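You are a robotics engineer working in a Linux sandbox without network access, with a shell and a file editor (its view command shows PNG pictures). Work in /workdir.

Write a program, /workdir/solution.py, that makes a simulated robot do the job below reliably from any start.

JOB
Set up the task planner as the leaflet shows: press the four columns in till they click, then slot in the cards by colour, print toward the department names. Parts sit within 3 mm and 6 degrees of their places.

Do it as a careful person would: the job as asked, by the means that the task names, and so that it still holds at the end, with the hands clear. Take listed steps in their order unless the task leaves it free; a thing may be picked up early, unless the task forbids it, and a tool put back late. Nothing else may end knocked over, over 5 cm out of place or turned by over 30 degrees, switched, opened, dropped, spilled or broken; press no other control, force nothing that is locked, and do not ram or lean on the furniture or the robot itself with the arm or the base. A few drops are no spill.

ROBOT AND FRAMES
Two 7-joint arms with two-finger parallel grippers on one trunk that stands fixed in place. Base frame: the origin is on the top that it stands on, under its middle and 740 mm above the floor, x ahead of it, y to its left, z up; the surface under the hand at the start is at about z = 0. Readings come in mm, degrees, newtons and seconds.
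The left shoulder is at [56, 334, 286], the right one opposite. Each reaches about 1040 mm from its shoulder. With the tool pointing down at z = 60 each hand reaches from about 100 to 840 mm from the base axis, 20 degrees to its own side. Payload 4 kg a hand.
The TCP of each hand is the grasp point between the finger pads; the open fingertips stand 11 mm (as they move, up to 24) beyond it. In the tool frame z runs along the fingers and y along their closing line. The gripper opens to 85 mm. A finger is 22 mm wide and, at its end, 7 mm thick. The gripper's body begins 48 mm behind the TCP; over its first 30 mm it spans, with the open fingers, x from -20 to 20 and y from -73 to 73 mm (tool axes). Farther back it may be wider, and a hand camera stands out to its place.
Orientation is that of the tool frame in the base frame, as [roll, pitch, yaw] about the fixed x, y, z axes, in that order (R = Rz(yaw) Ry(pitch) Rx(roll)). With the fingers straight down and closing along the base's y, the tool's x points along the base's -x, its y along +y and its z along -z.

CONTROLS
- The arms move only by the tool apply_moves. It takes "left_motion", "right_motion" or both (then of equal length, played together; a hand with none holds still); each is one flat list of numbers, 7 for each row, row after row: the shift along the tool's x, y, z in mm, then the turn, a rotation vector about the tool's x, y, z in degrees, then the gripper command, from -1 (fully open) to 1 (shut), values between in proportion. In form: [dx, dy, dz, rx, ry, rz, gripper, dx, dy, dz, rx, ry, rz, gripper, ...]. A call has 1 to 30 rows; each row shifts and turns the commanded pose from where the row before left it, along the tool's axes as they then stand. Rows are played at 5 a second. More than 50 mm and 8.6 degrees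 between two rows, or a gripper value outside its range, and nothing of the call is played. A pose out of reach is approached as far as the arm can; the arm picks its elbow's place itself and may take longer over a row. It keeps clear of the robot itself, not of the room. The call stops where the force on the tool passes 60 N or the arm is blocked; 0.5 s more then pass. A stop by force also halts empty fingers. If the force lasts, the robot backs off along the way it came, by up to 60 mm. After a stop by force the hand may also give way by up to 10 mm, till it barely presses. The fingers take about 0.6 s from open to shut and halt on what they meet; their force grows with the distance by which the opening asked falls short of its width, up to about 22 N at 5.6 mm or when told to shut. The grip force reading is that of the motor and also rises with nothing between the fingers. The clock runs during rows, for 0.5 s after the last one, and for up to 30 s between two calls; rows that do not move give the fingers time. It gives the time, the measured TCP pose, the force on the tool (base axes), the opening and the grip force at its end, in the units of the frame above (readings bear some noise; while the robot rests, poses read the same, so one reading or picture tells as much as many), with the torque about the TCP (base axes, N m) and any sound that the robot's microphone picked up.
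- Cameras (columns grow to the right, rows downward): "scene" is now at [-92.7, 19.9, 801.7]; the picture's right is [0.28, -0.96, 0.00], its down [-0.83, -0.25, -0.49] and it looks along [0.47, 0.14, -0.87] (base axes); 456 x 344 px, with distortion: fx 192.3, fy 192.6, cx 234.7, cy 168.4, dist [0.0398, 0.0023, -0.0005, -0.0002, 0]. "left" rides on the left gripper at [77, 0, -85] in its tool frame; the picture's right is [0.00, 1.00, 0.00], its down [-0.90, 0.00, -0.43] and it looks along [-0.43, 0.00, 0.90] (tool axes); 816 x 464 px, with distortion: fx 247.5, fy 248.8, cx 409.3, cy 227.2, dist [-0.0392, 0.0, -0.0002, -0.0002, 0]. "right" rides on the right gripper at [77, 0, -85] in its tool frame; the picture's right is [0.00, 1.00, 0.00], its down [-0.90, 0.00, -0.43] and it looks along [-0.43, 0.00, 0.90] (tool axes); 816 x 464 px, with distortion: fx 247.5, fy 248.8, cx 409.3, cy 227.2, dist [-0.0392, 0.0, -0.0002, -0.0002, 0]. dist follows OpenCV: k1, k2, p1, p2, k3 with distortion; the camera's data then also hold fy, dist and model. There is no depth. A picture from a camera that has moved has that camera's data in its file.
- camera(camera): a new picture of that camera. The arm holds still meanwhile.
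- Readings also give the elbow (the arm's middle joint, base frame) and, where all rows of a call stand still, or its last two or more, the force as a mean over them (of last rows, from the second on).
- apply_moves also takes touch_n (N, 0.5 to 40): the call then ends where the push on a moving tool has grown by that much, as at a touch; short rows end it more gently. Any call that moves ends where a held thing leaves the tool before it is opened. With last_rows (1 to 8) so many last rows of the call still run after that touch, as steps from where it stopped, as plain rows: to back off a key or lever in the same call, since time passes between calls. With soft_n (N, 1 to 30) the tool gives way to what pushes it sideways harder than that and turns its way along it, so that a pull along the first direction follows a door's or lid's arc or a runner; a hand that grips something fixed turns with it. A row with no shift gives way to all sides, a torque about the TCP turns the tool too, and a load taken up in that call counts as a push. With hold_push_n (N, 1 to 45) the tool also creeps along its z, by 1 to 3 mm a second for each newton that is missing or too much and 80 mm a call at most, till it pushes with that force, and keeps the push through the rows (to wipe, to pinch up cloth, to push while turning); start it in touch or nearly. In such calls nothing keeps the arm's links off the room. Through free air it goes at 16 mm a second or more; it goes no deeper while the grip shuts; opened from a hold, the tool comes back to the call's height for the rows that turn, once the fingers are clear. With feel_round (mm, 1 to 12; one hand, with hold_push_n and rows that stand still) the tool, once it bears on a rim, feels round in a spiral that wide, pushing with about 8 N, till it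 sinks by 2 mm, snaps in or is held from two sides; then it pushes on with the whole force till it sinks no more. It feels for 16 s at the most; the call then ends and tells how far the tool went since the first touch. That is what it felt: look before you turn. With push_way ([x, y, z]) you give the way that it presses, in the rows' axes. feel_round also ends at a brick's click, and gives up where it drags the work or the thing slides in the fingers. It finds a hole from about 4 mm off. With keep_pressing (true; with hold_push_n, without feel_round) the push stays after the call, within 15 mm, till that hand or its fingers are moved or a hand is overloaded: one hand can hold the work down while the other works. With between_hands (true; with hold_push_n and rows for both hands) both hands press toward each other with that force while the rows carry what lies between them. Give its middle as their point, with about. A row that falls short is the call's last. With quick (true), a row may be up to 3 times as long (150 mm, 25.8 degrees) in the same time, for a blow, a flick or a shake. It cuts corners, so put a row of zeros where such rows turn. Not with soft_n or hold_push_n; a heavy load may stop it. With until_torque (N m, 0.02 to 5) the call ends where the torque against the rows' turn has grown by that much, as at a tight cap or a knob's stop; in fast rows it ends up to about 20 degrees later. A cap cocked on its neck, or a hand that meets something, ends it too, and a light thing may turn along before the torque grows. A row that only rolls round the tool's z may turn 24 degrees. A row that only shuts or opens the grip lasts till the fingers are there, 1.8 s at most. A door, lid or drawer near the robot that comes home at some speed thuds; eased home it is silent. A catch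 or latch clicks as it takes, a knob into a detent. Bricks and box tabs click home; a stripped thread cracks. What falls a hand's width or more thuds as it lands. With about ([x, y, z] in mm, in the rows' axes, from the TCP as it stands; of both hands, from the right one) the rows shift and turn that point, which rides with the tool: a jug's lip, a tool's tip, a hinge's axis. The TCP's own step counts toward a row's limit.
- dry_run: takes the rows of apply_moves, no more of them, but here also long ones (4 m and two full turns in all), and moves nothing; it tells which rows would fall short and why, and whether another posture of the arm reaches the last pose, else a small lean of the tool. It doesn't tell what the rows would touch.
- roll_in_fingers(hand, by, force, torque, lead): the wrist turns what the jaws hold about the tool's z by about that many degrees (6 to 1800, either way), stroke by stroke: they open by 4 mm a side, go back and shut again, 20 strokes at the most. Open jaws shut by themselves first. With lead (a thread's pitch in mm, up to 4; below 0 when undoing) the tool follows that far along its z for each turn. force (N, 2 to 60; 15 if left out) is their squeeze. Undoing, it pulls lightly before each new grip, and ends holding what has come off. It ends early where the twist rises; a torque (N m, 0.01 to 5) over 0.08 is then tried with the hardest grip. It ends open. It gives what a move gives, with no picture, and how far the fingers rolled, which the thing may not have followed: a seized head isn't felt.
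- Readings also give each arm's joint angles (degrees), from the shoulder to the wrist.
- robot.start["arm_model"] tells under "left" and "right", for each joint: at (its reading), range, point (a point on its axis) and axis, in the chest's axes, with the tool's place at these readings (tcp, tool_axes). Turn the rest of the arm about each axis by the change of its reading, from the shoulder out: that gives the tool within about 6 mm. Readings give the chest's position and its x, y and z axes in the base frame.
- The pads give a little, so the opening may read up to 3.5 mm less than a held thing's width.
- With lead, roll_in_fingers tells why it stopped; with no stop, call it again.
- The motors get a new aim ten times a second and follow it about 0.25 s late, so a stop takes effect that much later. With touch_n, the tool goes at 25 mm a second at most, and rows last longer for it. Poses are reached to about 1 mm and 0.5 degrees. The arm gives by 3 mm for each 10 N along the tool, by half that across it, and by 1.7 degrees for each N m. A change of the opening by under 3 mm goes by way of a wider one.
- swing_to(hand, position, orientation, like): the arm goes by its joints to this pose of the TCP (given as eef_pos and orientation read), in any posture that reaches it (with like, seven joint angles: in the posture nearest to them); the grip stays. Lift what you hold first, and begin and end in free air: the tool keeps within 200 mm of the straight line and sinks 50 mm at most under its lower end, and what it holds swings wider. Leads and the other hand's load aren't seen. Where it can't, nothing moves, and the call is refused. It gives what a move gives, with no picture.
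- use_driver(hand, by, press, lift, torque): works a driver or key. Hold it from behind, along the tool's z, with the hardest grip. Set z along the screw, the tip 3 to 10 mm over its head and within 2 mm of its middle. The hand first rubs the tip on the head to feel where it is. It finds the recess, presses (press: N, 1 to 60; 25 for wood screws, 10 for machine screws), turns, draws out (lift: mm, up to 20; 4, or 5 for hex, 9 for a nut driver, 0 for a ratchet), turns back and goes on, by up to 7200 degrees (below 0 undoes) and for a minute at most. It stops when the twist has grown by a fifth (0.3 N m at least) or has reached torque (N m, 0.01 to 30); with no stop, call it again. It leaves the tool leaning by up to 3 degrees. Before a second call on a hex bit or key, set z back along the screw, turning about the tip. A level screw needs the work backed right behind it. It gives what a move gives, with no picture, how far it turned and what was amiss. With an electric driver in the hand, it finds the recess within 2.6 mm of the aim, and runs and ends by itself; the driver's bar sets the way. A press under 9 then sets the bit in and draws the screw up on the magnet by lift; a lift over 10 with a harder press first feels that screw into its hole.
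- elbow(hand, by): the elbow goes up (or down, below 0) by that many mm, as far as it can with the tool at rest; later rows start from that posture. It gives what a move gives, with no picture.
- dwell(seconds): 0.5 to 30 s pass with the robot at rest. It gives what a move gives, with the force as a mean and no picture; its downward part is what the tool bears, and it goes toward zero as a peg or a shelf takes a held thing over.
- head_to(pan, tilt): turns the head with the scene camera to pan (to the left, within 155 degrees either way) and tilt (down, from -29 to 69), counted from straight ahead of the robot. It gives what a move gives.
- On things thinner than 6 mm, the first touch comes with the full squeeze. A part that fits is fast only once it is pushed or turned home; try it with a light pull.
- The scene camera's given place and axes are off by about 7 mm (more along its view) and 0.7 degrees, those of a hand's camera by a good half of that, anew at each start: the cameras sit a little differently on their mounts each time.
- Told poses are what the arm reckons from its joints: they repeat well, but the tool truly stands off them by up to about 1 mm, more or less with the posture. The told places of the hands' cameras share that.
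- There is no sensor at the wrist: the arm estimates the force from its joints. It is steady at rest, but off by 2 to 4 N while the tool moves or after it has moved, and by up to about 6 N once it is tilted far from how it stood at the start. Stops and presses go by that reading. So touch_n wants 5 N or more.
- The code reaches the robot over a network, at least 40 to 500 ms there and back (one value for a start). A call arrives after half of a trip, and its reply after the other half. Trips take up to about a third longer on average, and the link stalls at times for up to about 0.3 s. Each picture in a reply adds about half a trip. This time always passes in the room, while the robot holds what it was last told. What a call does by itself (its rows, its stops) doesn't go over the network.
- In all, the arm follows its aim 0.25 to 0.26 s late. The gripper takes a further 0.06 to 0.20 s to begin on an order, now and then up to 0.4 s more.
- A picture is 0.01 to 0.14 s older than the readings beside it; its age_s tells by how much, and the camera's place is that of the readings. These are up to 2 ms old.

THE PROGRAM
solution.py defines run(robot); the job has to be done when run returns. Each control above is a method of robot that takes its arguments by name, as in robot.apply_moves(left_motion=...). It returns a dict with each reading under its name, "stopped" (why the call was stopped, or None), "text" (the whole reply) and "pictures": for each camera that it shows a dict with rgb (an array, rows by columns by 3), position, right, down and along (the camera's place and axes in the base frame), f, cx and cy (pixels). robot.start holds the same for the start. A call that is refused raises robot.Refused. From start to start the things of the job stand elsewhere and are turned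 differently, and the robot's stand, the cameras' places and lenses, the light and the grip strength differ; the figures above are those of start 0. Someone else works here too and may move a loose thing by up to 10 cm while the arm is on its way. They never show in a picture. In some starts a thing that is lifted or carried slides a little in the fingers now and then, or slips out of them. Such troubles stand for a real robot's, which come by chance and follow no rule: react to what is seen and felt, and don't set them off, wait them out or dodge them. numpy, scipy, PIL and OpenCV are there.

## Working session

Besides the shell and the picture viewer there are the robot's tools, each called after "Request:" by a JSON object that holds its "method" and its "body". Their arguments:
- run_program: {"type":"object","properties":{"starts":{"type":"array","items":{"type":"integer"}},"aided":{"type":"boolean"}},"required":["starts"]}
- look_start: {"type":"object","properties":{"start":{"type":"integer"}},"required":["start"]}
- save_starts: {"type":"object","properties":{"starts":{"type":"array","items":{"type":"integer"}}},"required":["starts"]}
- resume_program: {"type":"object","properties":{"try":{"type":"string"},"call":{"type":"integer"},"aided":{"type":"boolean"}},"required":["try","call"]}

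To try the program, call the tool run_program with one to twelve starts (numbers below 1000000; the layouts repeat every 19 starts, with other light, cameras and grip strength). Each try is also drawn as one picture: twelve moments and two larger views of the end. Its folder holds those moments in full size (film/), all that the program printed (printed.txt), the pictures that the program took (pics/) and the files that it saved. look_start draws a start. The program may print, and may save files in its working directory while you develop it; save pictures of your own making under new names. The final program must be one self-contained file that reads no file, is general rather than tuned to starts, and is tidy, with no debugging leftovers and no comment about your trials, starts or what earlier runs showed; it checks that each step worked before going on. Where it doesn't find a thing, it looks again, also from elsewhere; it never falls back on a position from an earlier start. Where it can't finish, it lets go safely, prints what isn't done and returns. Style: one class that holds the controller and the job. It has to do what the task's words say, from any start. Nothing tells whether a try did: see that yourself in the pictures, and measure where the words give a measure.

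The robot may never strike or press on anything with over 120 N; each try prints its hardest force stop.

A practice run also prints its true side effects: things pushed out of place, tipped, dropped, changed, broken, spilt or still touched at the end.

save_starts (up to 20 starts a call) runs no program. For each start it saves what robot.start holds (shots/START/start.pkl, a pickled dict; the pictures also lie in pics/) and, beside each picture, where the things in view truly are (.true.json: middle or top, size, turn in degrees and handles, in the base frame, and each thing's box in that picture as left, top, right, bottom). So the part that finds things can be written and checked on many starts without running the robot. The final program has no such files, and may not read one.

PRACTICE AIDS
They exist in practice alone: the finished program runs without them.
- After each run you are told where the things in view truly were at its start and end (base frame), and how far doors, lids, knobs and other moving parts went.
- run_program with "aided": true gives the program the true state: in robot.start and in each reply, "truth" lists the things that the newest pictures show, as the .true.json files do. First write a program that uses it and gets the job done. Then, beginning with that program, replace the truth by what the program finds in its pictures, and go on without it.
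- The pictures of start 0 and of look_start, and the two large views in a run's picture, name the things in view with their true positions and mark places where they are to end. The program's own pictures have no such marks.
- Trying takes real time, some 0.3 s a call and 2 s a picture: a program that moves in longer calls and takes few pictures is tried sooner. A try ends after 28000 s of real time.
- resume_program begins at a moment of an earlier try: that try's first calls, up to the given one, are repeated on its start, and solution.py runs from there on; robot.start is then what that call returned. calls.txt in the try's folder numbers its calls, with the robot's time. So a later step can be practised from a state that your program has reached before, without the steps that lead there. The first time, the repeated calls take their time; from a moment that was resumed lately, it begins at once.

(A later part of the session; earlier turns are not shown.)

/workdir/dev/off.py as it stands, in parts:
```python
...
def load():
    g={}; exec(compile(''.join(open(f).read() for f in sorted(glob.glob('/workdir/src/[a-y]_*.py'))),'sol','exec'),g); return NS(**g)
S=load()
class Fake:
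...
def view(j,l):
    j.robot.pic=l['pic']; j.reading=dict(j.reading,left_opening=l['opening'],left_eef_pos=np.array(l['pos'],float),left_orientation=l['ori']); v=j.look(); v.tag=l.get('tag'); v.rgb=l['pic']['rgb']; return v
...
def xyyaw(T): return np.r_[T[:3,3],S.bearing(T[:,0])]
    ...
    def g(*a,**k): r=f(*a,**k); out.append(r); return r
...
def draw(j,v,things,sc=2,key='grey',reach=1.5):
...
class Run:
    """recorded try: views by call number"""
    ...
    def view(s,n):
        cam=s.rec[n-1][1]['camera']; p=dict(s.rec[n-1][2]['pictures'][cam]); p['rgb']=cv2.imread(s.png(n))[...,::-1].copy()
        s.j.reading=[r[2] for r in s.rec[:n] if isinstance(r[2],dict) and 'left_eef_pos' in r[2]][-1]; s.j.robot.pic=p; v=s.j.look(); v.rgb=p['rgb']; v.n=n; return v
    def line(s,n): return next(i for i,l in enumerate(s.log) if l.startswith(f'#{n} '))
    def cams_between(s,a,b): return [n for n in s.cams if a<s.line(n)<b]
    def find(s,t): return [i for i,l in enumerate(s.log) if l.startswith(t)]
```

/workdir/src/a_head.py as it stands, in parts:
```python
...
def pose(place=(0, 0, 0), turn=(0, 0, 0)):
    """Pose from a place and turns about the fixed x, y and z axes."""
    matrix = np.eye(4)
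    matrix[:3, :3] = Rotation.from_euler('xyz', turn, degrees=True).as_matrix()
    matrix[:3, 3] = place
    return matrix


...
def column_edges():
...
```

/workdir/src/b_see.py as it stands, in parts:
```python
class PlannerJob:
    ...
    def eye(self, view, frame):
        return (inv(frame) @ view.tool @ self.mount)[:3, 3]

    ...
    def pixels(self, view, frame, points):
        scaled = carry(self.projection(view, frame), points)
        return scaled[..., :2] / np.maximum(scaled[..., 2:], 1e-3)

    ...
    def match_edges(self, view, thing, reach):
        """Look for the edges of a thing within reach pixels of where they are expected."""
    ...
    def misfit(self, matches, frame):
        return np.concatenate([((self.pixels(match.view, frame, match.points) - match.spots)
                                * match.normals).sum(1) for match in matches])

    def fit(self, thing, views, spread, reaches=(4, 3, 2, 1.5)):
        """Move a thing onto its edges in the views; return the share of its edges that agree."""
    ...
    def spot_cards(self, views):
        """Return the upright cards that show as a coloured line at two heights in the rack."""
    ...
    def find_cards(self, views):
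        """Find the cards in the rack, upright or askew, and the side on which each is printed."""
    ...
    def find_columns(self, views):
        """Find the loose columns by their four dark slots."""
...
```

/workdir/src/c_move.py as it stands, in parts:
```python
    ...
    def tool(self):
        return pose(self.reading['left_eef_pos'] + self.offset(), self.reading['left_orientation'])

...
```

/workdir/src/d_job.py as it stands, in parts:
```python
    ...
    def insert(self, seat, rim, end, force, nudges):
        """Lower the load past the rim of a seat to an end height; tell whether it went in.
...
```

```bash
cd /workdir && cat > t42.py <<'EOF'
import sys; sys.path.insert(0,'dev')
from off import *
r=Run(sys.argv[1]); ims=[]
for n in map(int,sys.argv[2:]):
    im=r.view(n).rgb[::-1,::-1,::-1].copy(); im=(255*(im/255)**.7).astype(np.uint8); cv2.putText(im,str(n),(10,30),0,1,(0,0,255),2); ims.append(im)
while len(ims)%2: ims.append(ims[0]*0)
cv2.imwrite('o.png',np.vstack([np.hstack(ims[i:i+2]) for i in range(0,len(ims),2)]))
EOF
python3 t42.py 016_start11 133 135 139 142
```

```text
(no output)
```

View /workdir/o.png

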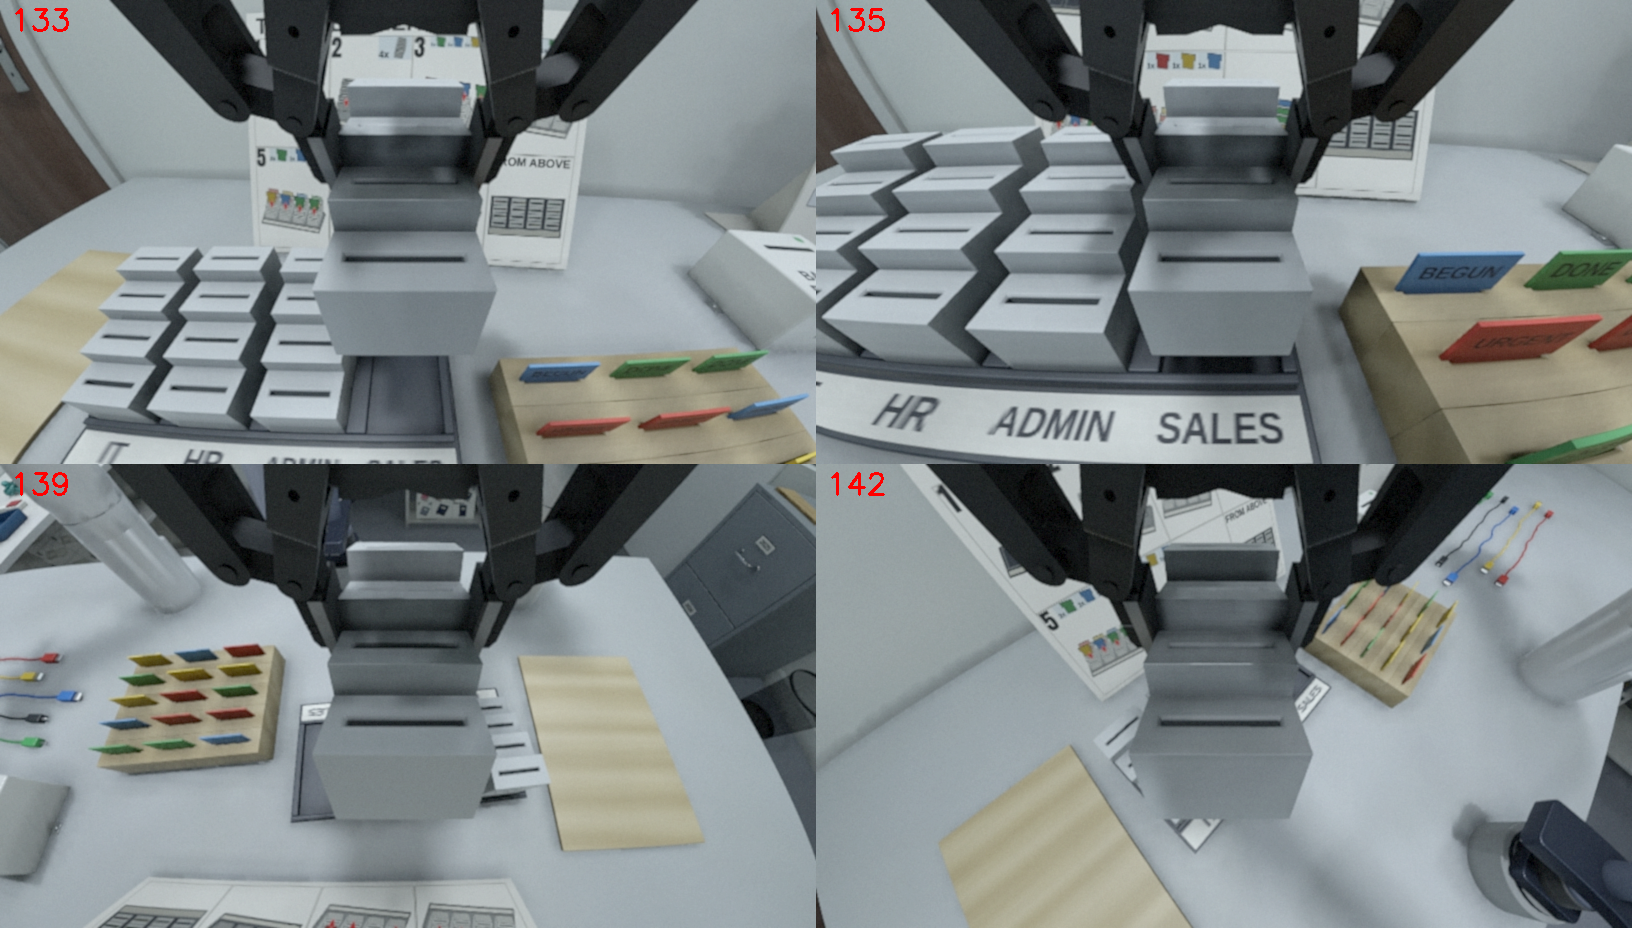

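```bash
cd /workdir && cat > t43.py <<'EOF'
import sys; sys.path.insert(0,'dev')
from off import *
inv=np.linalg.inv
r=Run('016_start11'); j=r.j
st=pickle.load(open(r.d+'/states.pkl','rb')); print(st.keys())
s=pickle.loads(st[max(k for k in st if k<135)]); vars(j).update(s)
v=r.view(135); c=j.columns[0]
j.load=NS(**vars(c),thing=c,in_hand=inv(S.pose((-0.2,1.1,60.9),(-179.8,24.9,-89.9)))); j.load.pose=v.tool@j.load.in_hand
print(xyyaw(j.planner.pose)); print(j.fit(j.planner,[v],(5,5,1,.1,.1,2),(6,4,2,1.5))); print(xyyaw(j.planner.pose))
m=j.match_edges(v,j.planner,3); e=j.misfit([m],j.planner.pose); print(m.tried,len(e),[(t,(abs(e)<t).sum()) for t in (.6,1,1.5,2)])
cv2.imwrite('o.png',draw(j,v,[j.planner]))
print([(t['name'],t['centre'],t['yaw'],t['tilt']) for t in r.rec[133][2]['truth'] if 'column' in t['name'] or 'base' in t['name']])
EOF
python3 t43.py; grep -E "find_|locate|calib|read_l" runs/016_start14/log.txt | head -30 | cut -c1-200;  grep -E "find_|locate|calib|read_l" runs/016_start16/log.txt | head -40 | cut -c1-200
```

```text
dict_keys([50, 72, 94, 117])
[377.1  125.16   0.63 -84.67]
0.36853448275862066
[376.36 124.42   1.32 -85.13]
464 456 [(0.6, np.int64(172)), (1, np.int64(274)), (1.5, np.int64(363)), (2, np.int64(400))]
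[('planner base', [364.0, 123.0, 8.0], -85.0, 0)]
< find_base True
< find_leaflet True [494.3 130.    0.   60.   -0.  -88. ]
< calibrate True [-4.5  3.   1.   0.1  0.1  0.2] [371.8 123.9  -0.    0.   -0.  -81.9]
< find_cards 14 g93 r93 g93 b94 y93 b93 y91 y92 r93 r90 g94 g92 r90 y93
< find_leaflet True [500.3 131.9  -0.   60.   -0.  -88. ]
< read_leaflet rybg rrgy ybgg b-yr
> locate_cards
< find_cards 14 r-87 g-87 g-87 r-86 r-86 b-87 r-87 y-87 b-87 g-88 g-87 y-87 y-87 y-87
< find_cards 14 g-87 g-87 r-88 r-87 r-87 g-87 b-87 r-87 g-87 y-87 b-87 y-87 y-87 y-88
< find_cards 14 g-87 g-87 r-87 r-87 r-86 r-87 g-87 b-87 g-87 y-87 b-87 y-87 y-87 y-88
< find_leaflet True [497.3 131.8   0.   60.   -0.  -88. ]
< read_leaflet rybg rrgy ybgg b-yr
> locate_cards
< find_cards 14 g-87 r-87 g-88 r-86 r-86 r-87 g-87 b-87 g-87 b-87 y-87 y-87 y-87 y-87
< find_cards 14 g-87 r-87 g-87 r-87 g-87 r-87 r-87 b-87 y-87 g-87 b-87 y-87 y-87 y-87
< find_cards 14 g-87 g-87 r-87 r-86 g-87 r-87 r-87 b-87 g-87 y-87 b-87 y-87 y-87 y-87
< find_leaflet True [500.3 131.9  -0.   60.   -0.  -88. ]
< read_leaflet rybg rrgy ybgg b-yr
> locate_cards
< find_cards 14 g-87 r-87 r-87 r-87 r-87 g-88 g-88 g-86 b-87 b-87 y-87 y-87 y-87 y-89
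< find_cards 14 g-87 g-87 r-87 r-87 g-87 r-88 r-87 b-87 y-87 g-87 b-87 y-87 y-87 y-87
< find_cards 15 g-87 r-87 g-87 r-86 g-87 r-88 b-87 r-87 y-87 g-87 b-87 y-87 y-87 y-88 b-87
< find_columns True [238.2 329.1   6.6   0.8  -0.6  91. ] [410.7 412.    5.7  -0.4  -0.1 -70.1] [227.8 470.    5.7  -0.2   0.2 115.8] [442.7 516.9   4.3   2.1   6.5 110.6]
< find_base True
< find_leaflet True [503.   56.3   0.   60.   -0.  -90. ]
< calibrate True [ 3.5  3.6 -6.5  0.4 -0.1 -0.1] [332.6 128.4  -0.   -0.    0.   -7.5]
< find_cards 14 g93 y91 y90 g90 b92 y92 r91 y91 b92 g92 r92 g92 r90 r91
< find_leaflet True [509.   58.4  -0.   60.   -0.  -90. ]
< read_leaflet rybg rrgy ybgg b-yr
> locate_cards
< find_cards 15 r-89 r-89 g-89 g-89 b-88 r-88 r-88 g-88 g-89 b-88 y-87 y-88 y-88 y-88 b-88
< find_columns False [410.  364.5   6.4   0.1   0.7 -94.3] [247.9 477.9   6.3   0.3   0.1 170.8] [ 448.7  532.6    2.9    0.    -6.2 -106.8]
< find_columns False [409.9 363.    6.5  -0.3   0.  -94.5] [247.5 477.8   7.5   0.3  -0.3 170.6] [ 447.5  531.7    4.6    0.    -6.7 -107.2]
< find_columns False [247.6 477.8   6.6   0.3  -0.  170.8] [409.9 363.    6.5  -0.3   0.  -94.5] [ 447.5  531.7    4.6    0.    -6.7 -107.2]
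< find_columns False [410.1 364.2   7.   -0.1   1.2 -94.1] [247.6 477.8   6.6   0.3  -0.  170.8] [ 447.5  531.7    4.6    0.    -6.7 -107.2]
< find_columns False [247.6 477.8   6.6   0.3  -0.  170.8] [410.1 364.2   7.   -0.1   1.2 -94.1] [ 447.6  531.7    4.3   -0.1   -6.7 -107.1]
< find_columns False [247.6 477.8   6.6   0.3  -0.  170.8] [410.1 364.2   7.1  -0.1   1.1 -94.2] [ 447.6  531.7    4.3   -0.1   -6.7 -107.1]
< find_columns False [410.1 364.2   7.1  -0.1   1.1 -94.2] [247.6 477.8   6.6   0.3  -0.  170.8] [ 447.6  531.7    4.3   -0.1   -6.7 -107.1]
< find_columns False [247.6 477.8   6.6   0.3  -0.  170.8] [410.1 364.2   7.1  -0.1   1.1 -94.2] [ 447.6  531.7    4.3   -0.1   -6.7 -107.1]
< find_columns False [247.6 477.8   6.6   0.3  -0.  170.8] [410.1 364.2   7.1  -0.1   1.1 -94.2] [ 447.6  531.7    4.3   -0.1   -6.7 -107.1]
< find_columns False [247.6 477.8   6.6   0.3  -0.  170.8] [410.1 364.2   7.1  -0.1   1.1 -94.2] [ 447.3  531.9    3.6   -0.4   -6.5 -107.1]
< find_columns False [247.6 477.8   6.6   0.3  -0.  170.8] [410.1 364.2   7.1  -0.1   1.1 -94.2] [ 447.3  531.9    3.6   -0.4   -6.5 -107.1]
< find_columns False [247.6 477.8   6.6   0.3  -0.  170.8] [410.1 364.2   7.1  -0.1   1.1 -94.2] [ 447.3  531.9    3.6   -0.4   -6.5 -107.1]
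< find_columns False [247.5 477.8   6.6   0.3  -0.  170.8] [410.1 364.2   7.1  -0.1   1.1 -94.2] [ 447.3  531.9    3.6   -0.4   -6.5 -107.1]
< find_columns False [247.5 477.8   6.6   0.3  -0.  170.8] [410.1 364.2   7.1  -0.1   1.1 -94.2] [ 447.3  531.9    3.6   -0.4   -6.5 -107.1]
```

View /workdir/o.png

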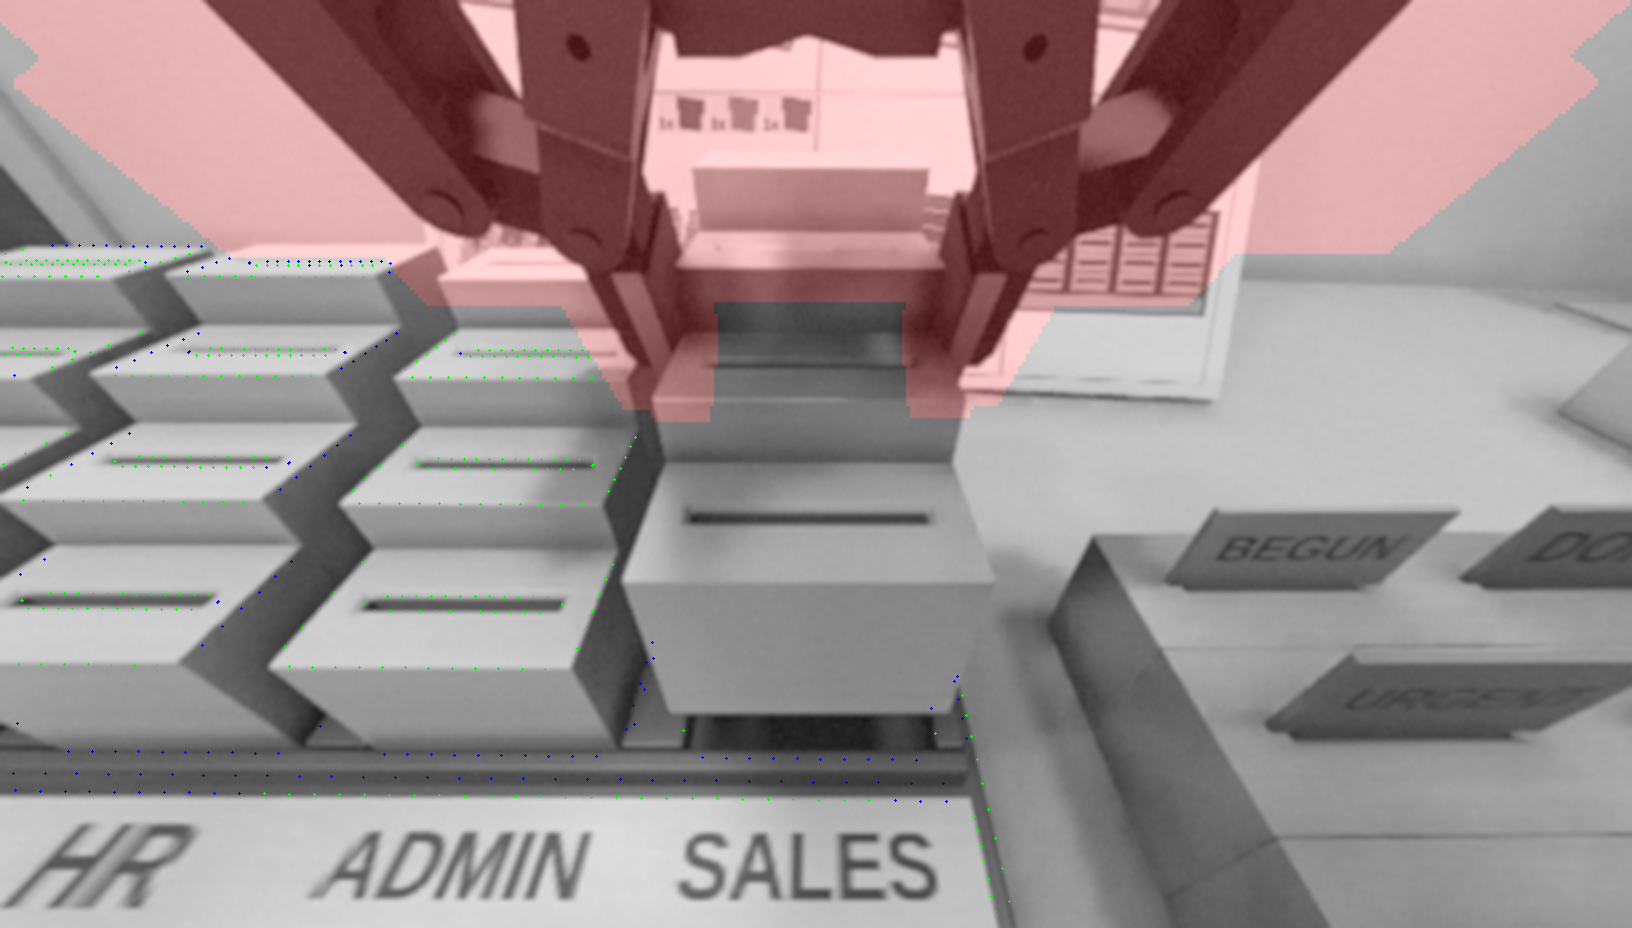

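```bash
cd /workdir && cat > t44.py <<'EOF'
import sys; sys.path.insert(0,'dev')
from off import *
r=Run('016_start16'); j=r.j
a=r.find('< find_columns')[0]; print([n for n in r.cams if r.line(n)<a]); print('\n'.join(l[:120] for l in r.log[a-12:a+1]))
print(r.cams)
T={}
for k in r.rec:
    if isinstance(k[2],dict):
        for t in k[2].get('truth',[]):
            if 'column' in t['name']: T[tuple(t['centre'])]=t['yaw'],t['tilt']
print(T)
EOF
python3 t44.py; python3 t42.py 016_start16 6 9 12 15
```

```text
[6, 9, 12, 15, 18, 21, 24, 27, 30, 33, 36, 40, 44, 47, 50]
   fit grey 0.55 [ 1.5 -0.6  2.9 -0.2  0.3 -0. ]
   fit grey 0.29 [ 4.  -2.4  4.1 -3.2 -0.4 -0.2]
   fit grey 0.27 [ 2.3 -2.6  2.6 -3.5  0.1 -0.6]
   fit grey 0.19 [-1.9 -1.4 -2.8 -1.2  0.6  0.7]
   fit grey 0.24 [-0.9  1.5  3.   1.  -1.   0.9]
   fit grey 0.25 [ 0.4  0.8  2.2  0.4 -2.5  1.4]
   fit grey 0.98 [-0.3  0.5  2.3  0.3  0.1 -0.3]
   fit grey 0.23 [-0.8 -4.7 -1.3 -5.  -0.3 -1.3]
   fit grey 0.18 [ 4.6  0.4  2.2 -1.4 -0.1  3.4]
   fit grey 0.27 [-1.3 -5.  -1.  -5.3 -0.5 -1.2]
   fit grey 0.17 [ 4.1 -0.3  1.6 -2.1 -0.   3.7]
   fit grey 0.97 [ 5.   0.4 -1.1  0.  -6.2 -2. ]
< find_columns False [410.  364.5   6.4   0.1   0.7 -94.3] [247.9 477.9   6.3   0.3   0.1 170.8] [ 448.7  532.6    2.9  
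[6, 9, 12, 15, 18, 21, 24, 27, 30, 33, 36, 40, 44, 47, 50, 53, 56, 59, 62, 65, 68, 71, 74, 77, 80, 83, 86, 89]
{}
```

View /workdir/o.png

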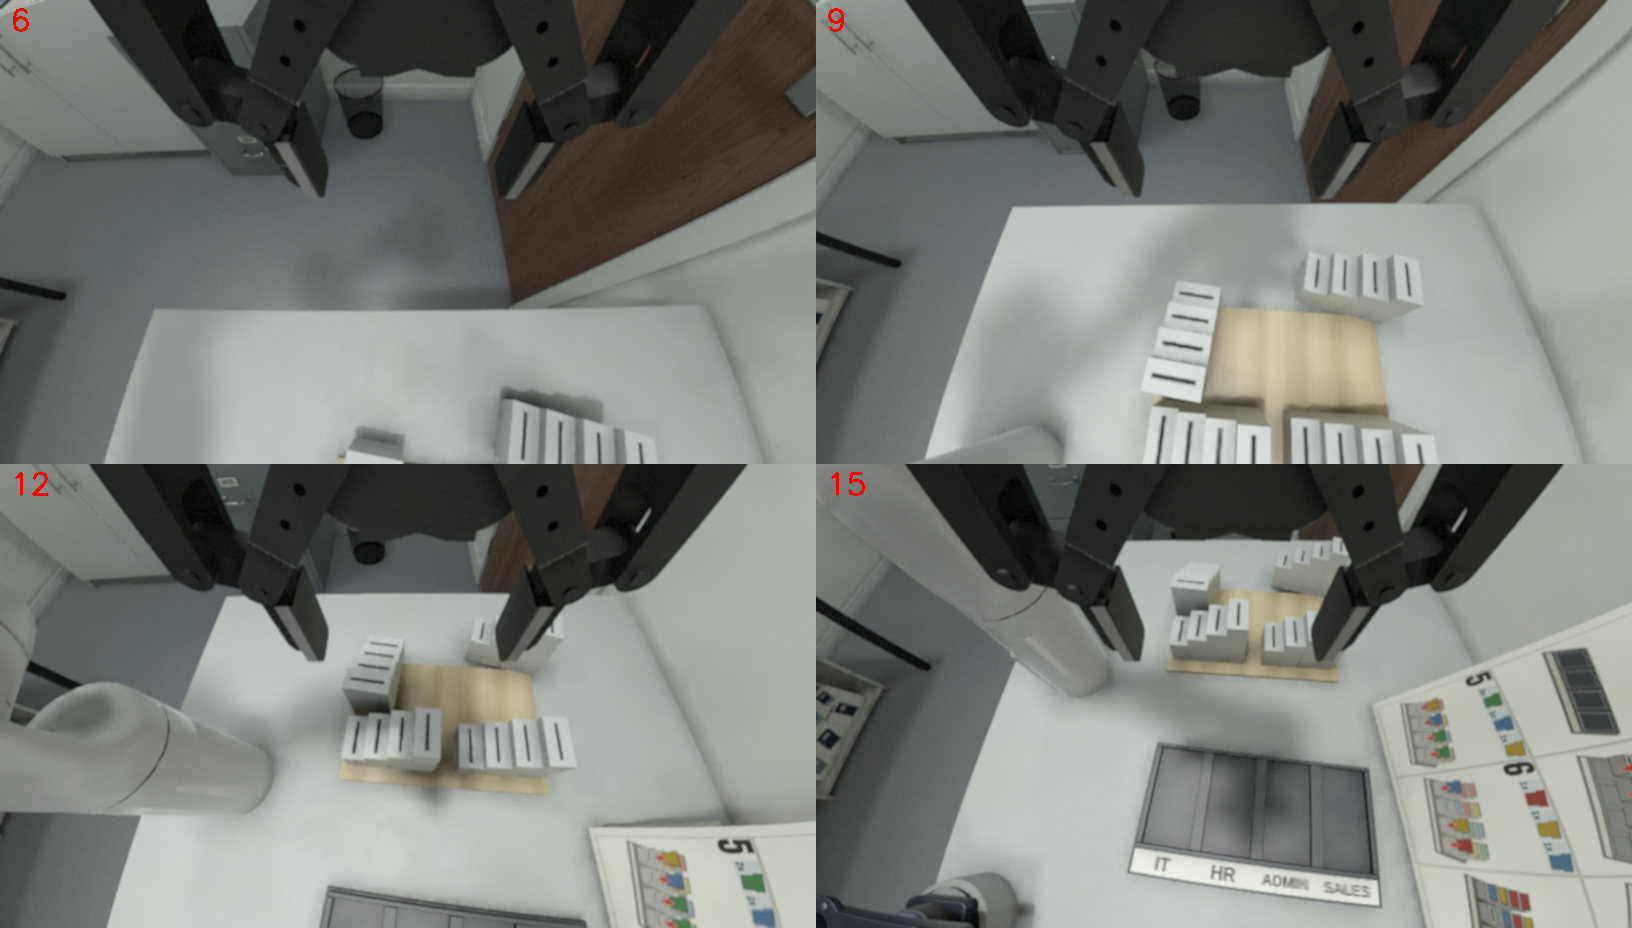

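```bash
cd /workdir && python3 - <<'EOF'
import re
L=open('runs/016_start16/log.txt').read().split('\n')
i=[k for k,l in enumerate(L) if l.startswith('< find_columns')]
for a,b in zip([i[0]-40]+i[:3],i[:4]):
    print('\n'.join(l[:100] for l in L[a:b] if 'fit grey' in l and float(l.split()[2])>0.4)); print()
EOF
```

```text
   fit grey 0.56 [ 1.4 -0.3  3.  -0.1  0.6  1. ]
   fit grey 0.56 [ 0.5 -0.3  2.7 -0.2 -0.1  0.4]
   fit grey 0.88 [-0.7 -0.6  2.4  0.1  0.7  0.5]
   fit grey 0.55 [ 0.5 -0.2  2.7 -0.2 -0.1  0.2]
   fit grey 0.56 [ 0.2 -0.5  2.7 -0.2 -0.2  0.1]
   fit grey 0.55 [ 0.3 -0.5  2.7 -0.2 -0.1 -0.4]
   fit grey 0.56 [ 0.5 -0.9  2.7 -0.2 -0.2 -0.1]
   fit grey 0.57 [ 0.3 -0.8  2.7 -0.2 -0.2 -0.5]
   fit grey 0.56 [ 0.6 -0.8  2.7 -0.2 -0.1 -0.9]
   fit grey 0.55 [ 0.3 -0.7  2.7 -0.2 -0.2 -0.6]
   fit grey 0.56 [ 0.8 -0.1  3.  -0.1  0.7  0.4]
   fit grey 0.56 [ 0.6  0.   3.  -0.1  0.7  0.3]
   fit grey 0.57 [ 0.4 -0.1  3.  -0.1  0.7  0.1]
   fit grey 0.56 [ 0.4 -0.1  3.  -0.1  0.6  0.4]
   fit grey 0.56 [ 1.2 -0.3  3.  -0.1  0.7  0.5]
   fit grey 0.54 [ 1.  -0.6  2.8 -0.2  0.2  0.3]
   fit grey 0.55 [ 1.5 -0.6  2.9 -0.2  0.3 -0. ]
   fit grey 0.98 [-0.3  0.5  2.3  0.3  0.1 -0.3]
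   fit grey 0.97 [ 5.   0.4 -1.1  0.  -6.2 -2. ]

   fit grey 0.56 [ 1.4 -0.3  3.  -0.1  0.6  1. ]
   fit grey 0.56 [ 0.5 -0.3  2.7 -0.2 -0.1  0.4]
   fit grey 0.80 [ 0.8 -0.5  2.5 -0.3  0.   0.3]
   fit grey 0.55 [ 0.5 -0.2  2.7 -0.2 -0.1  0.2]
   fit grey 0.56 [ 0.2 -0.5  2.7 -0.2 -0.2  0.1]
   fit grey 0.55 [ 0.3 -0.5  2.7 -0.2 -0.1 -0.4]
   fit grey 0.56 [ 0.5 -0.9  2.7 -0.2 -0.2 -0.1]
   fit grey 0.57 [ 0.3 -0.8  2.7 -0.2 -0.2 -0.5]
   fit grey 0.56 [ 0.6 -0.8  2.7 -0.2 -0.1 -0.9]
   fit grey 0.55 [ 0.3 -0.7  2.7 -0.2 -0.2 -0.6]
   fit grey 0.56 [ 0.8 -0.1  3.  -0.1  0.7  0.4]
   fit grey 0.56 [ 0.6  0.   3.  -0.1  0.7  0.3]
   fit grey 0.57 [ 0.4 -0.1  3.  -0.1  0.7  0.1]
   fit grey 0.56 [ 0.4 -0.1  3.  -0.1  0.6  0.4]
   fit grey 0.56 [ 1.2 -0.3  3.  -0.1  0.7  0.5]
   fit grey 0.54 [ 1.  -0.6  2.8 -0.2  0.2  0.3]
   fit grey 0.55 [ 1.5 -0.6  2.9 -0.2  0.3 -0. ]
   fit grey 0.56 [-0.6  0.5  2.7 -0.2 -0.1 -0.6]
   fit grey 0.55 [-1.4  0.7  2.7 -0.2 -0.2  0.4]
   fit grey 0.56 [-1.4  0.2  2.7 -0.2 -0.2 -0.9]
   fit grey 0.56 [-0.9  0.2  2.7 -0.2 -0.1 -0.3]
   fit grey 0.56 [-0.9 -0.2  2.7 -0.2 -0.2 -0. ]
   fit grey 0.56 [-0.7 -0.2  2.7 -0.2 -0.2  0.6]
   fit grey 0.55 [-1.2 -0.3  2.7 -0.2 -0.2 -0.1]
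   fit grey 0.56 [-1.  -0.3  2.7 -0.2 -0.2  0.1]
   fit grey 0.95 [ 0.1  0.6  3.5  0.3 -0.3 -0.4]
   fit grey 0.88 [ 7.   0.3  0.6  0.  -6.7 -0.7]
   fit grey 0.52 [ 2.5  0.  -0.4  3.  -0.4  1.3]
   fit grey 0.52 [ 1.9 -0.2 -0.5  2.9 -0.3  0.7]
   fit grey 0.50 [ 1.4 -1.1 -0.7  2.8 -0.1  0.5]
   fit grey 0.53 [ 0.9 -0.9 -0.6  3.  -0.3 -0.2]
   fit grey 0.49 [ 1.3 -1.3 -0.3  3.  -0.4  1.1]
   fit grey 0.51 [ 1.6 -1.6 -0.2  3.  -0.4  0.1]

   fit grey 0.56 [ 1.4 -0.3  3.  -0.1  0.6  1. ]
   fit grey 0.56 [ 0.6 -0.8  2.7 -0.2 -0.1 -0.9]
   fit grey 0.56 [ 0.8 -0.1  3.  -0.1  0.7  0.4]
   fit grey 0.56 [ 0.6  0.   3.  -0.1  0.7  0.3]
   fit grey 0.57 [ 0.4 -0.1  3.  -0.1  0.7  0.1]
   fit grey 0.56 [ 1.2 -0.3  3.  -0.1  0.7  0.5]
   fit grey 0.54 [ 1.  -0.6  2.8 -0.2  0.2  0.3]
   fit grey 0.55 [ 1.5 -0.6  2.9 -0.2  0.3 -0. ]
   fit grey 0.55 [ 1.  -1.4  2.7 -0.2 -0.2  0.7]
   fit grey 0.55 [ 0.9 -1.4  2.7 -0.2 -0.2  0.4]
   fit grey 0.56 [ 0.5 -0.3  2.7 -0.2 -0.1  0.4]
   fit grey 0.55 [ 0.5 -0.2  2.7 -0.2 -0.1  0.2]
   fit grey 0.56 [ 0.2 -0.5  2.7 -0.2 -0.2  0.1]
   fit grey 0.55 [ 0.3 -0.5  2.7 -0.2 -0.1 -0.4]
   fit grey 0.56 [ 0.5 -0.9  2.7 -0.2 -0.2 -0.1]
   fit grey 0.57 [ 0.3 -0.8  2.7 -0.2 -0.2 -0.5]
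   fit grey 0.55 [ 0.3 -0.7  2.7 -0.2 -0.2 -0.6]
   fit grey 0.56 [ 0.4 -0.1  3.  -0.1  0.6  0.4]
   fit grey 0.56 [-0.6  0.5  2.7 -0.2 -0.1 -0.6]
   fit grey 0.55 [-1.4  0.7  2.7 -0.2 -0.2  0.4]
   fit grey 0.56 [-1.4  0.2  2.7 -0.2 -0.2 -0.9]
   fit grey 0.56 [-0.9  0.2  2.7 -0.2 -0.1 -0.3]
   fit grey 0.56 [-0.9 -0.2  2.7 -0.2 -0.2 -0. ]
   fit grey 0.56 [-0.7 -0.2  2.7 -0.2 -0.2  0.6]
   fit grey 0.55 [-1.2 -0.3  2.7 -0.2 -0.2 -0.1]
   fit grey 0.56 [-1.  -0.3  2.7 -0.2 -0.2  0.1]
   fit grey 0.54 [-1.5 -1.1  2.7 -0.2 -0.2  0. ]
   fit grey 0.55 [-1.7 -1.   2.7 -0.2 -0.2 -0.3]
   fit grey 0.53 [-1.5 -1.2  2.7 -0.3 -0.3 -0. ]
   fit grey 0.54 [-1.6 -1.2  2.7 -0.3 -0.3 -0.2]
   fit grey 0.43 [-0.5  0.3  1.4  0.8 -0.5  0.1]
   fit grey 0.44 [-0.5 -0.3  0.2  0.3 -0.3  0.1]
   fit grey 0.98 [ 0.   0.6  2.6  0.3 -0.  -0.3]
   fit grey 0.80 [ 0.8 -0.5  2.5 -0.3  0.   0.3]
   fit grey 0.89 [ 7.3  0.2  0.6  0.  -6.7 -0.9]
   fit grey 0.51 [ 2.6  0.  -0.4  3.  -0.5  1.3]
   fit grey 0.51 [ 1.7 -0.4 -0.8  2.8 -0.1  0.8]
   fit grey 0.51 [ 1.5 -1.1 -0.7  2.9 -0.2  0.5]
   fit grey 0.50 [ 0.8 -1.1 -0.7  2.8 -0.2 -0.1]
   fit grey 0.50 [ 1.3 -1.4 -0.3  2.9 -0.4  1.2]
   fit grey 0.51 [ 1.8 -1.5 -0.1  3.  -0.6  0. ]

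   fit grey 0.56 [ 1.4 -0.3  3.  -0.1  0.6  1. ]
   fit grey 0.56 [ 0.6 -0.8  2.7 -0.2 -0.1 -0.9]
   fit grey 0.56 [ 0.8 -0.1  3.  -0.1  0.7  0.4]
   fit grey 0.56 [ 0.6  0.   3.  -0.1  0.7  0.3]
   fit grey 0.57 [ 0.4 -0.1  3.  -0.1  0.7  0.1]
   fit grey 0.56 [ 1.2 -0.3  3.  -0.1  0.7  0.5]
   fit grey 0.54 [ 1.  -0.6  2.8 -0.2  0.2  0.3]
   fit grey 0.55 [ 1.5 -0.6  2.9 -0.2  0.3 -0. ]
   fit grey 0.55 [ 1.  -1.4  2.7 -0.2 -0.2  0.7]
   fit grey 0.55 [ 0.9 -1.4  2.7 -0.2 -0.2  0.4]
   fit grey 0.56 [ 0.5 -0.3  2.7 -0.2 -0.1  0.4]
   fit grey 0.55 [ 0.5 -0.2  2.7 -0.2 -0.1  0.2]
   fit grey 0.56 [ 0.2 -0.5  2.7 -0.2 -0.2  0.1]
   fit grey 0.55 [ 0.3 -0.5  2.7 -0.2 -0.1 -0.4]
   fit grey 0.56 [ 0.5 -0.9  2.7 -0.2 -0.2 -0.1]
   fit grey 0.57 [ 0.3 -0.8  2.7 -0.2 -0.2 -0.5]
   fit grey 0.55 [ 0.3 -0.7  2.7 -0.2 -0.2 -0.6]
   fit grey 0.56 [ 0.4 -0.1  3.  -0.1  0.6  0.4]
   fit grey 0.56 [-0.6  0.5  2.7 -0.2 -0.1 -0.6]
   fit grey 0.55 [-1.4  0.7  2.7 -0.2 -0.2  0.4]
   fit grey 0.56 [-1.4  0.2  2.7 -0.2 -0.2 -0.9]
   fit grey 0.56 [-0.9  0.2  2.7 -0.2 -0.1 -0.3]
   fit grey 0.56 [-0.9 -0.2  2.7 -0.2 -0.2 -0. ]
   fit grey 0.56 [-0.7 -0.2  2.7 -0.2 -0.2  0.6]
   fit grey 0.55 [-1.2 -0.3  2.7 -0.2 -0.2 -0.1]
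   fit grey 0.56 [-1.  -0.3  2.7 -0.2 -0.2  0.1]
   fit grey 0.54 [-1.5 -1.1  2.7 -0.2 -0.2  0. ]
   fit grey 0.55 [-1.7 -1.   2.7 -0.2 -0.2 -0.3]
   fit grey 0.53 [-1.5 -1.2  2.7 -0.3 -0.3 -0. ]
   fit grey 0.54 [-1.6 -1.2  2.7 -0.3 -0.3 -0.2]
   fit grey 0.43 [-0.5  0.3  1.4  0.8 -0.5  0.1]
   fit grey 0.44 [-0.5 -0.3  0.2  0.3 -0.3  0.1]
   fit grey 0.55 [ 0.1 -0.   2.7 -0.2 -0.1  0.2]
   fit grey 0.55 [-0.1  0.1  2.7 -0.2 -0.2  0.2]
   fit grey 0.56 [ 0.2 -0.1  2.7 -0.2 -0.1 -0.3]
   fit grey 0.56 [ 0.1 -0.2  2.7 -0.2 -0.1 -0.2]
   fit grey 0.55 [ 0.6 -0.4  2.7 -0.2 -0.2  0.4]
   fit grey 0.56 [ 0.9 -0.4  2.7 -0.2 -0.2 -0. ]
   fit grey 0.55 [ 0.7 -0.5  2.7 -0.2 -0.1  0.1]
   fit grey 0.56 [ 0.3 -0.5  2.7 -0.2 -0.2 -0.2]
   fit grey 0.84 [-0.4 -0.4  3.  -0.1  1.2  0.7]
   fit grey 0.98 [ 0.   0.6  2.6  0.3 -0.  -0.3]
   fit grey 0.89 [ 7.3  0.2  0.6  0.  -6.7 -0.9]
   fit grey 0.51 [ 2.6  0.  -0.4  3.  -0.5  1.3]
   fit grey 0.51 [ 1.7 -0.4 -0.8  2.8 -0.1  0.8]
   fit grey 0.51 [ 1.5 -1.1 -0.7  2.9 -0.2  0.5]
   fit grey 0.50 [ 0.8 -1.1 -0.7  2.8 -0.2 -0.1]
   fit grey 0.50 [ 1.3 -1.4 -0.3  2.9 -0.4  1.2]
   fit grey 0.51 [ 1.8 -1.5 -0.1  3.  -0.6  0. ]
```

```bash
cd /workdir && cat > t44.py <<'EOF'
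import sys; sys.path.insert(0,'dev')
from off import *
r=Run('016_start16'); j=r.j
V=[r.view(n) for n in [6, 9, 12, 15, 18, 21, 24, 27, 30, 33]]
f=j.fit; got=[]
def fit(t,v,*a):
    s=f(t,v,*a); got.append((s,t,v)); return s
j.fit=fit; j.find_columns(V); j.fit=f
s,t,vs=next(g for g in got if 0.5<g[0]<0.6); print(s,xyyaw(t.pose),[v.n for v in vs])
ims=[]
for v in vs:
    m=j.match_edges(v,t,1.5); e=j.misfit([m],t.pose); print(v.n,m.tried,len(e),(abs(e)<.6).sum(),(abs(e)<1).sum())
    im=draw(j,v,[t],4); u=j.pixels(v,t.pose,np.array([[0,0,50.]]))[0]*4; x,y=int(im.shape[1]-u[0]),int(im.shape[0]-u[1]); im=np.pad(im,((300,300),(300,300),(0,0))); ims.append(im[y:y+600,x+30:x+570])
cv2.imwrite('o.png',np.hstack(ims))
EOF
python3 t44.py
```

```text
0.5339366515837104 [265.91 374.48   6.88 -94.62] [30, 33, 9]
30 0 0 0 0
33 121 119 80 105
9 100 95 39 44Traceback (most recent call last):
  File "/workdir/t44.py", line 14, in <module>
    cv2.imwrite('o.png',np.hstack(ims))
                        ~~~~~~~~~^^^^^
    return _nx.concatenate(arrs, 1, dtype=dtype, casting=casting)
           ~~~~~~~~~~~~~~~^^^^^^^^^^^^^^^^^^^^^^^^^^^^^^^^^^^^^^^
ValueError: all the input array dimensions except for the concatenation axis must match exactly, but along dimension 0, the array at index 0 has size 0 and the array at index 1 has size 600
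```

View /workdir/o.png

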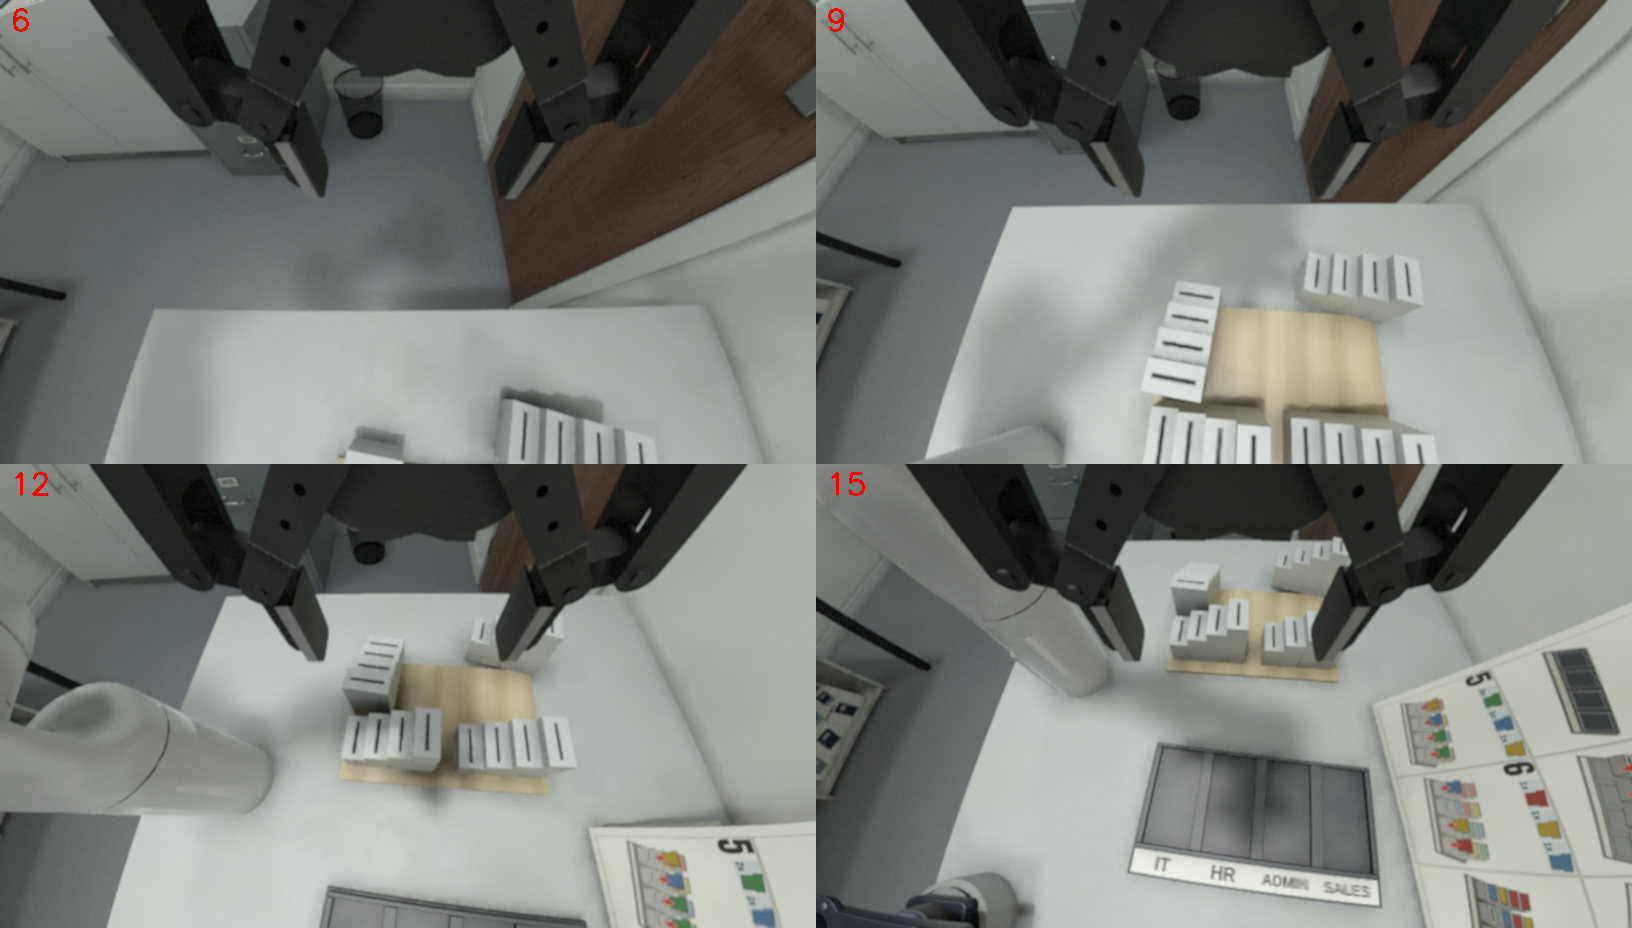

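```bash
cd /workdir && cat > t44.py <<'EOF'
import sys; sys.path.insert(0,'dev')
from off import *
r=Run('016_start16'); j=r.j
V=[r.view(n) for n in [6, 9, 12, 15, 18, 21, 24, 27, 30, 33,53,56,59,62]]
for P in [(265.9,374.5,-94.6),(410,364.5,-94.3),(247.6,477.8,170.8)]:
  for v in V:
    t=NS(pose=S.pose((*P[:2],6),(0,0,P[2])),boxes=S.COLUMN_BOXES,edges=S.column_edges(),colour='grey')
    s=j.fit(t,[v],(6,6,.01,.01,.01,4),(5,3,2,1.5)); m=j.match_edges(v,t,1.5)
    if m.tried>20: print(v.n,round(s,2),m.tried,xyyaw(t.pose),round(np.linalg.norm(j.eye(v,t.pose))),xyyaw(v.tool).round())
  print()
p0=j.planner.pose
for v in V:
    j.planner.pose=p0; s=j.fit(j.planner,[v],(6,6,3,.01,.01,4),(5,3,2,1.5)); print(v.n,round(s,2),xyyaw(j.planner.pose))
EOF
python3 t44.py
```

```text
9 0.92 100 [267.38 374.44   6.   -94.49] 354 [290. 534. 258. -90.]
12 0.98 172 [266.52 374.64   6.   -94.52] 355 [290. 364. 258. -90.]
15 0.91 100 [266.21 374.58   6.   -94.67] 429 [290. 194. 258. -90.]
27 0.7 176 [265.91 375.51   6.   -94.39] 371 [320. 130. 158.  -0.]
33 0.69 121 [265.92 375.92   6.   -94.57] 341 [ 350.  130.  158. -180.]
53 0.9 185 [266.82 373.87   6.   -94.46] 380 [330. 460. 258.  -0.]
56 0.86 180 [267.11 374.23   6.   -94.44] 388 [293. 497. 258. 137.]
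59 0.98 148 [266.55 374.5    6.   -94.54] 359 [342. 380. 258. -85.]
62 0.65 33 [266.75 373.74   6.   -94.6 ] 447 [395. 539. 258.  52.]

9 0.96 101 [410.94 363.23   6.   -94.42] 377 [290. 534. 258. -90.]
12 0.96 228 [410.02 363.16   6.   -94.49] 373 [290. 364. 258. -90.]
15 0.98 95 [409.88 363.34   6.   -94.12] 440 [290. 194. 258. -90.]
27 0.78 109 [409.58 363.34   6.   -94.57] 337 [320. 130. 158.  -0.]
33 0.91 200 [410.   364.69   6.   -94.44] 362 [ 350.  130.  158. -180.]
53 0.96 184 [410.59 362.66   6.   -94.48] 356 [330. 460. 258.  -0.]
56 0.86 134 [410.51 363.1    6.   -94.3 ] 428 [293. 497. 258. 137.]
59 1.0 179 [410.31 363.15   6.   -94.52] 355 [342. 380. 258. -85.]
62 0.91 68 [410.71 362.39   6.   -94.5 ] 418 [395. 539. 258.  52.]

9 1.0 136 [247.6  478.08   6.   170.7 ] 346 [290. 534. 258. -90.]
12 0.93 166 [246.73 478.53   6.   170.76] 395 [290. 364. 258. -90.]
27 0.65 91 [246.34 479.79   6.   170.54] 454 [320. 130. 158.  -0.]
53 0.97 172 [246.98 477.94   6.   170.49] 380 [330. 460. 258.  -0.]
56 0.99 172 [247.31 478.14   6.   170.81] 352 [293. 497. 258. 137.]
59 0.92 167 [246.89 478.63   6.   170.68] 398 [342. 380. 258. -85.]
62 0.94 176 [247.25 477.77   6.   170.81] 414 [395. 539. 258.  52.]

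6 0.0 [332.6 128.4   0.   -7.5]
9 0.0 [332.6 128.4   0.   -7.5]
12 0.17 [332.25 128.45  -0.1   -7.93]
15 0.95 [332.03 128.32  -0.43  -7.37]
18 0.73 [331.9  128.21  -0.27  -7.43]
21 0.55 [332.51 127.08   0.62  -7.58]
24 0.98 [332.51 128.27  -0.18  -7.45]
27 0.98 [332.91 128.22   0.44  -7.5 ]
30 0.93 [332.71 128.3   -0.23  -7.41]
33 0.99 [332.05 128.57  -0.04  -7.52]
53 0.71 [333.28 126.51   0.34  -7.3 ]
56 0.3 [334.1  127.56   0.47  -7.9 ]
59 0.18 [332.49 128.41   0.02  -7.79]
62 0.02 [332.81 128.37   0.02  -7.6 ]
```

```bash
cd /workdir && cat > t45.py <<'EOF'
import sys; sys.path.insert(0,'dev')
from off import *
r=Run('016_start14'); j=r.j
a=r.find('> locate_cards')[0]; b=r.find('< find_cards')[1]; ns=r.cams_between(a,b); print(ns)
V=[r.view(n) for n in ns]; j.find_cards(V)
T=[t for t in r.start['truth'] if 'card' in t['name']]
sp=j.spot_cards(V); print(len(sp))
for t in T:
    if min(np.linalg.norm(c.pose[:2,3]-t['centre'][:2]) for c in j.cards)>8:
        print('missed',t['name'],t['centre'],[xyyaw(c.pose) for c in sp if np.linalg.norm(c.pose[:2,3]-t['centre'][:2])<15]); P=t['centre']
ims=[]
for v in V:
    u=j.pixels(v,np.eye(4),np.array([[P[0],P[1],55.]]))[0].astype(int); sl=np.s_[max(u[1]-50,0):max(u[1]-50,0)+100,u[0]-50:u[0]+50]
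    a=v.rgb[sl][...,::-1]; a=(255*(a/255)**.6).astype(np.uint8); b=cv2.cvtColor((128+v.tints['blue'][sl]*400).clip(0,255).astype(np.uint8),cv2.COLOR_GRAY2BGR); b[v.tints['blue'][sl]>0,0]=255
    ims.append(cv2.resize(np.vstack([a,b]),None,fx=4,fy=4,interpolation=cv2.INTER_NEAREST))
cv2.imwrite('o.png',np.hstack(ims))
EOF
python3 t45.py
```

```text
[39, 43, 46, 49]
14
missed blue planner card [232.0, -193.0, 36.0] []
```

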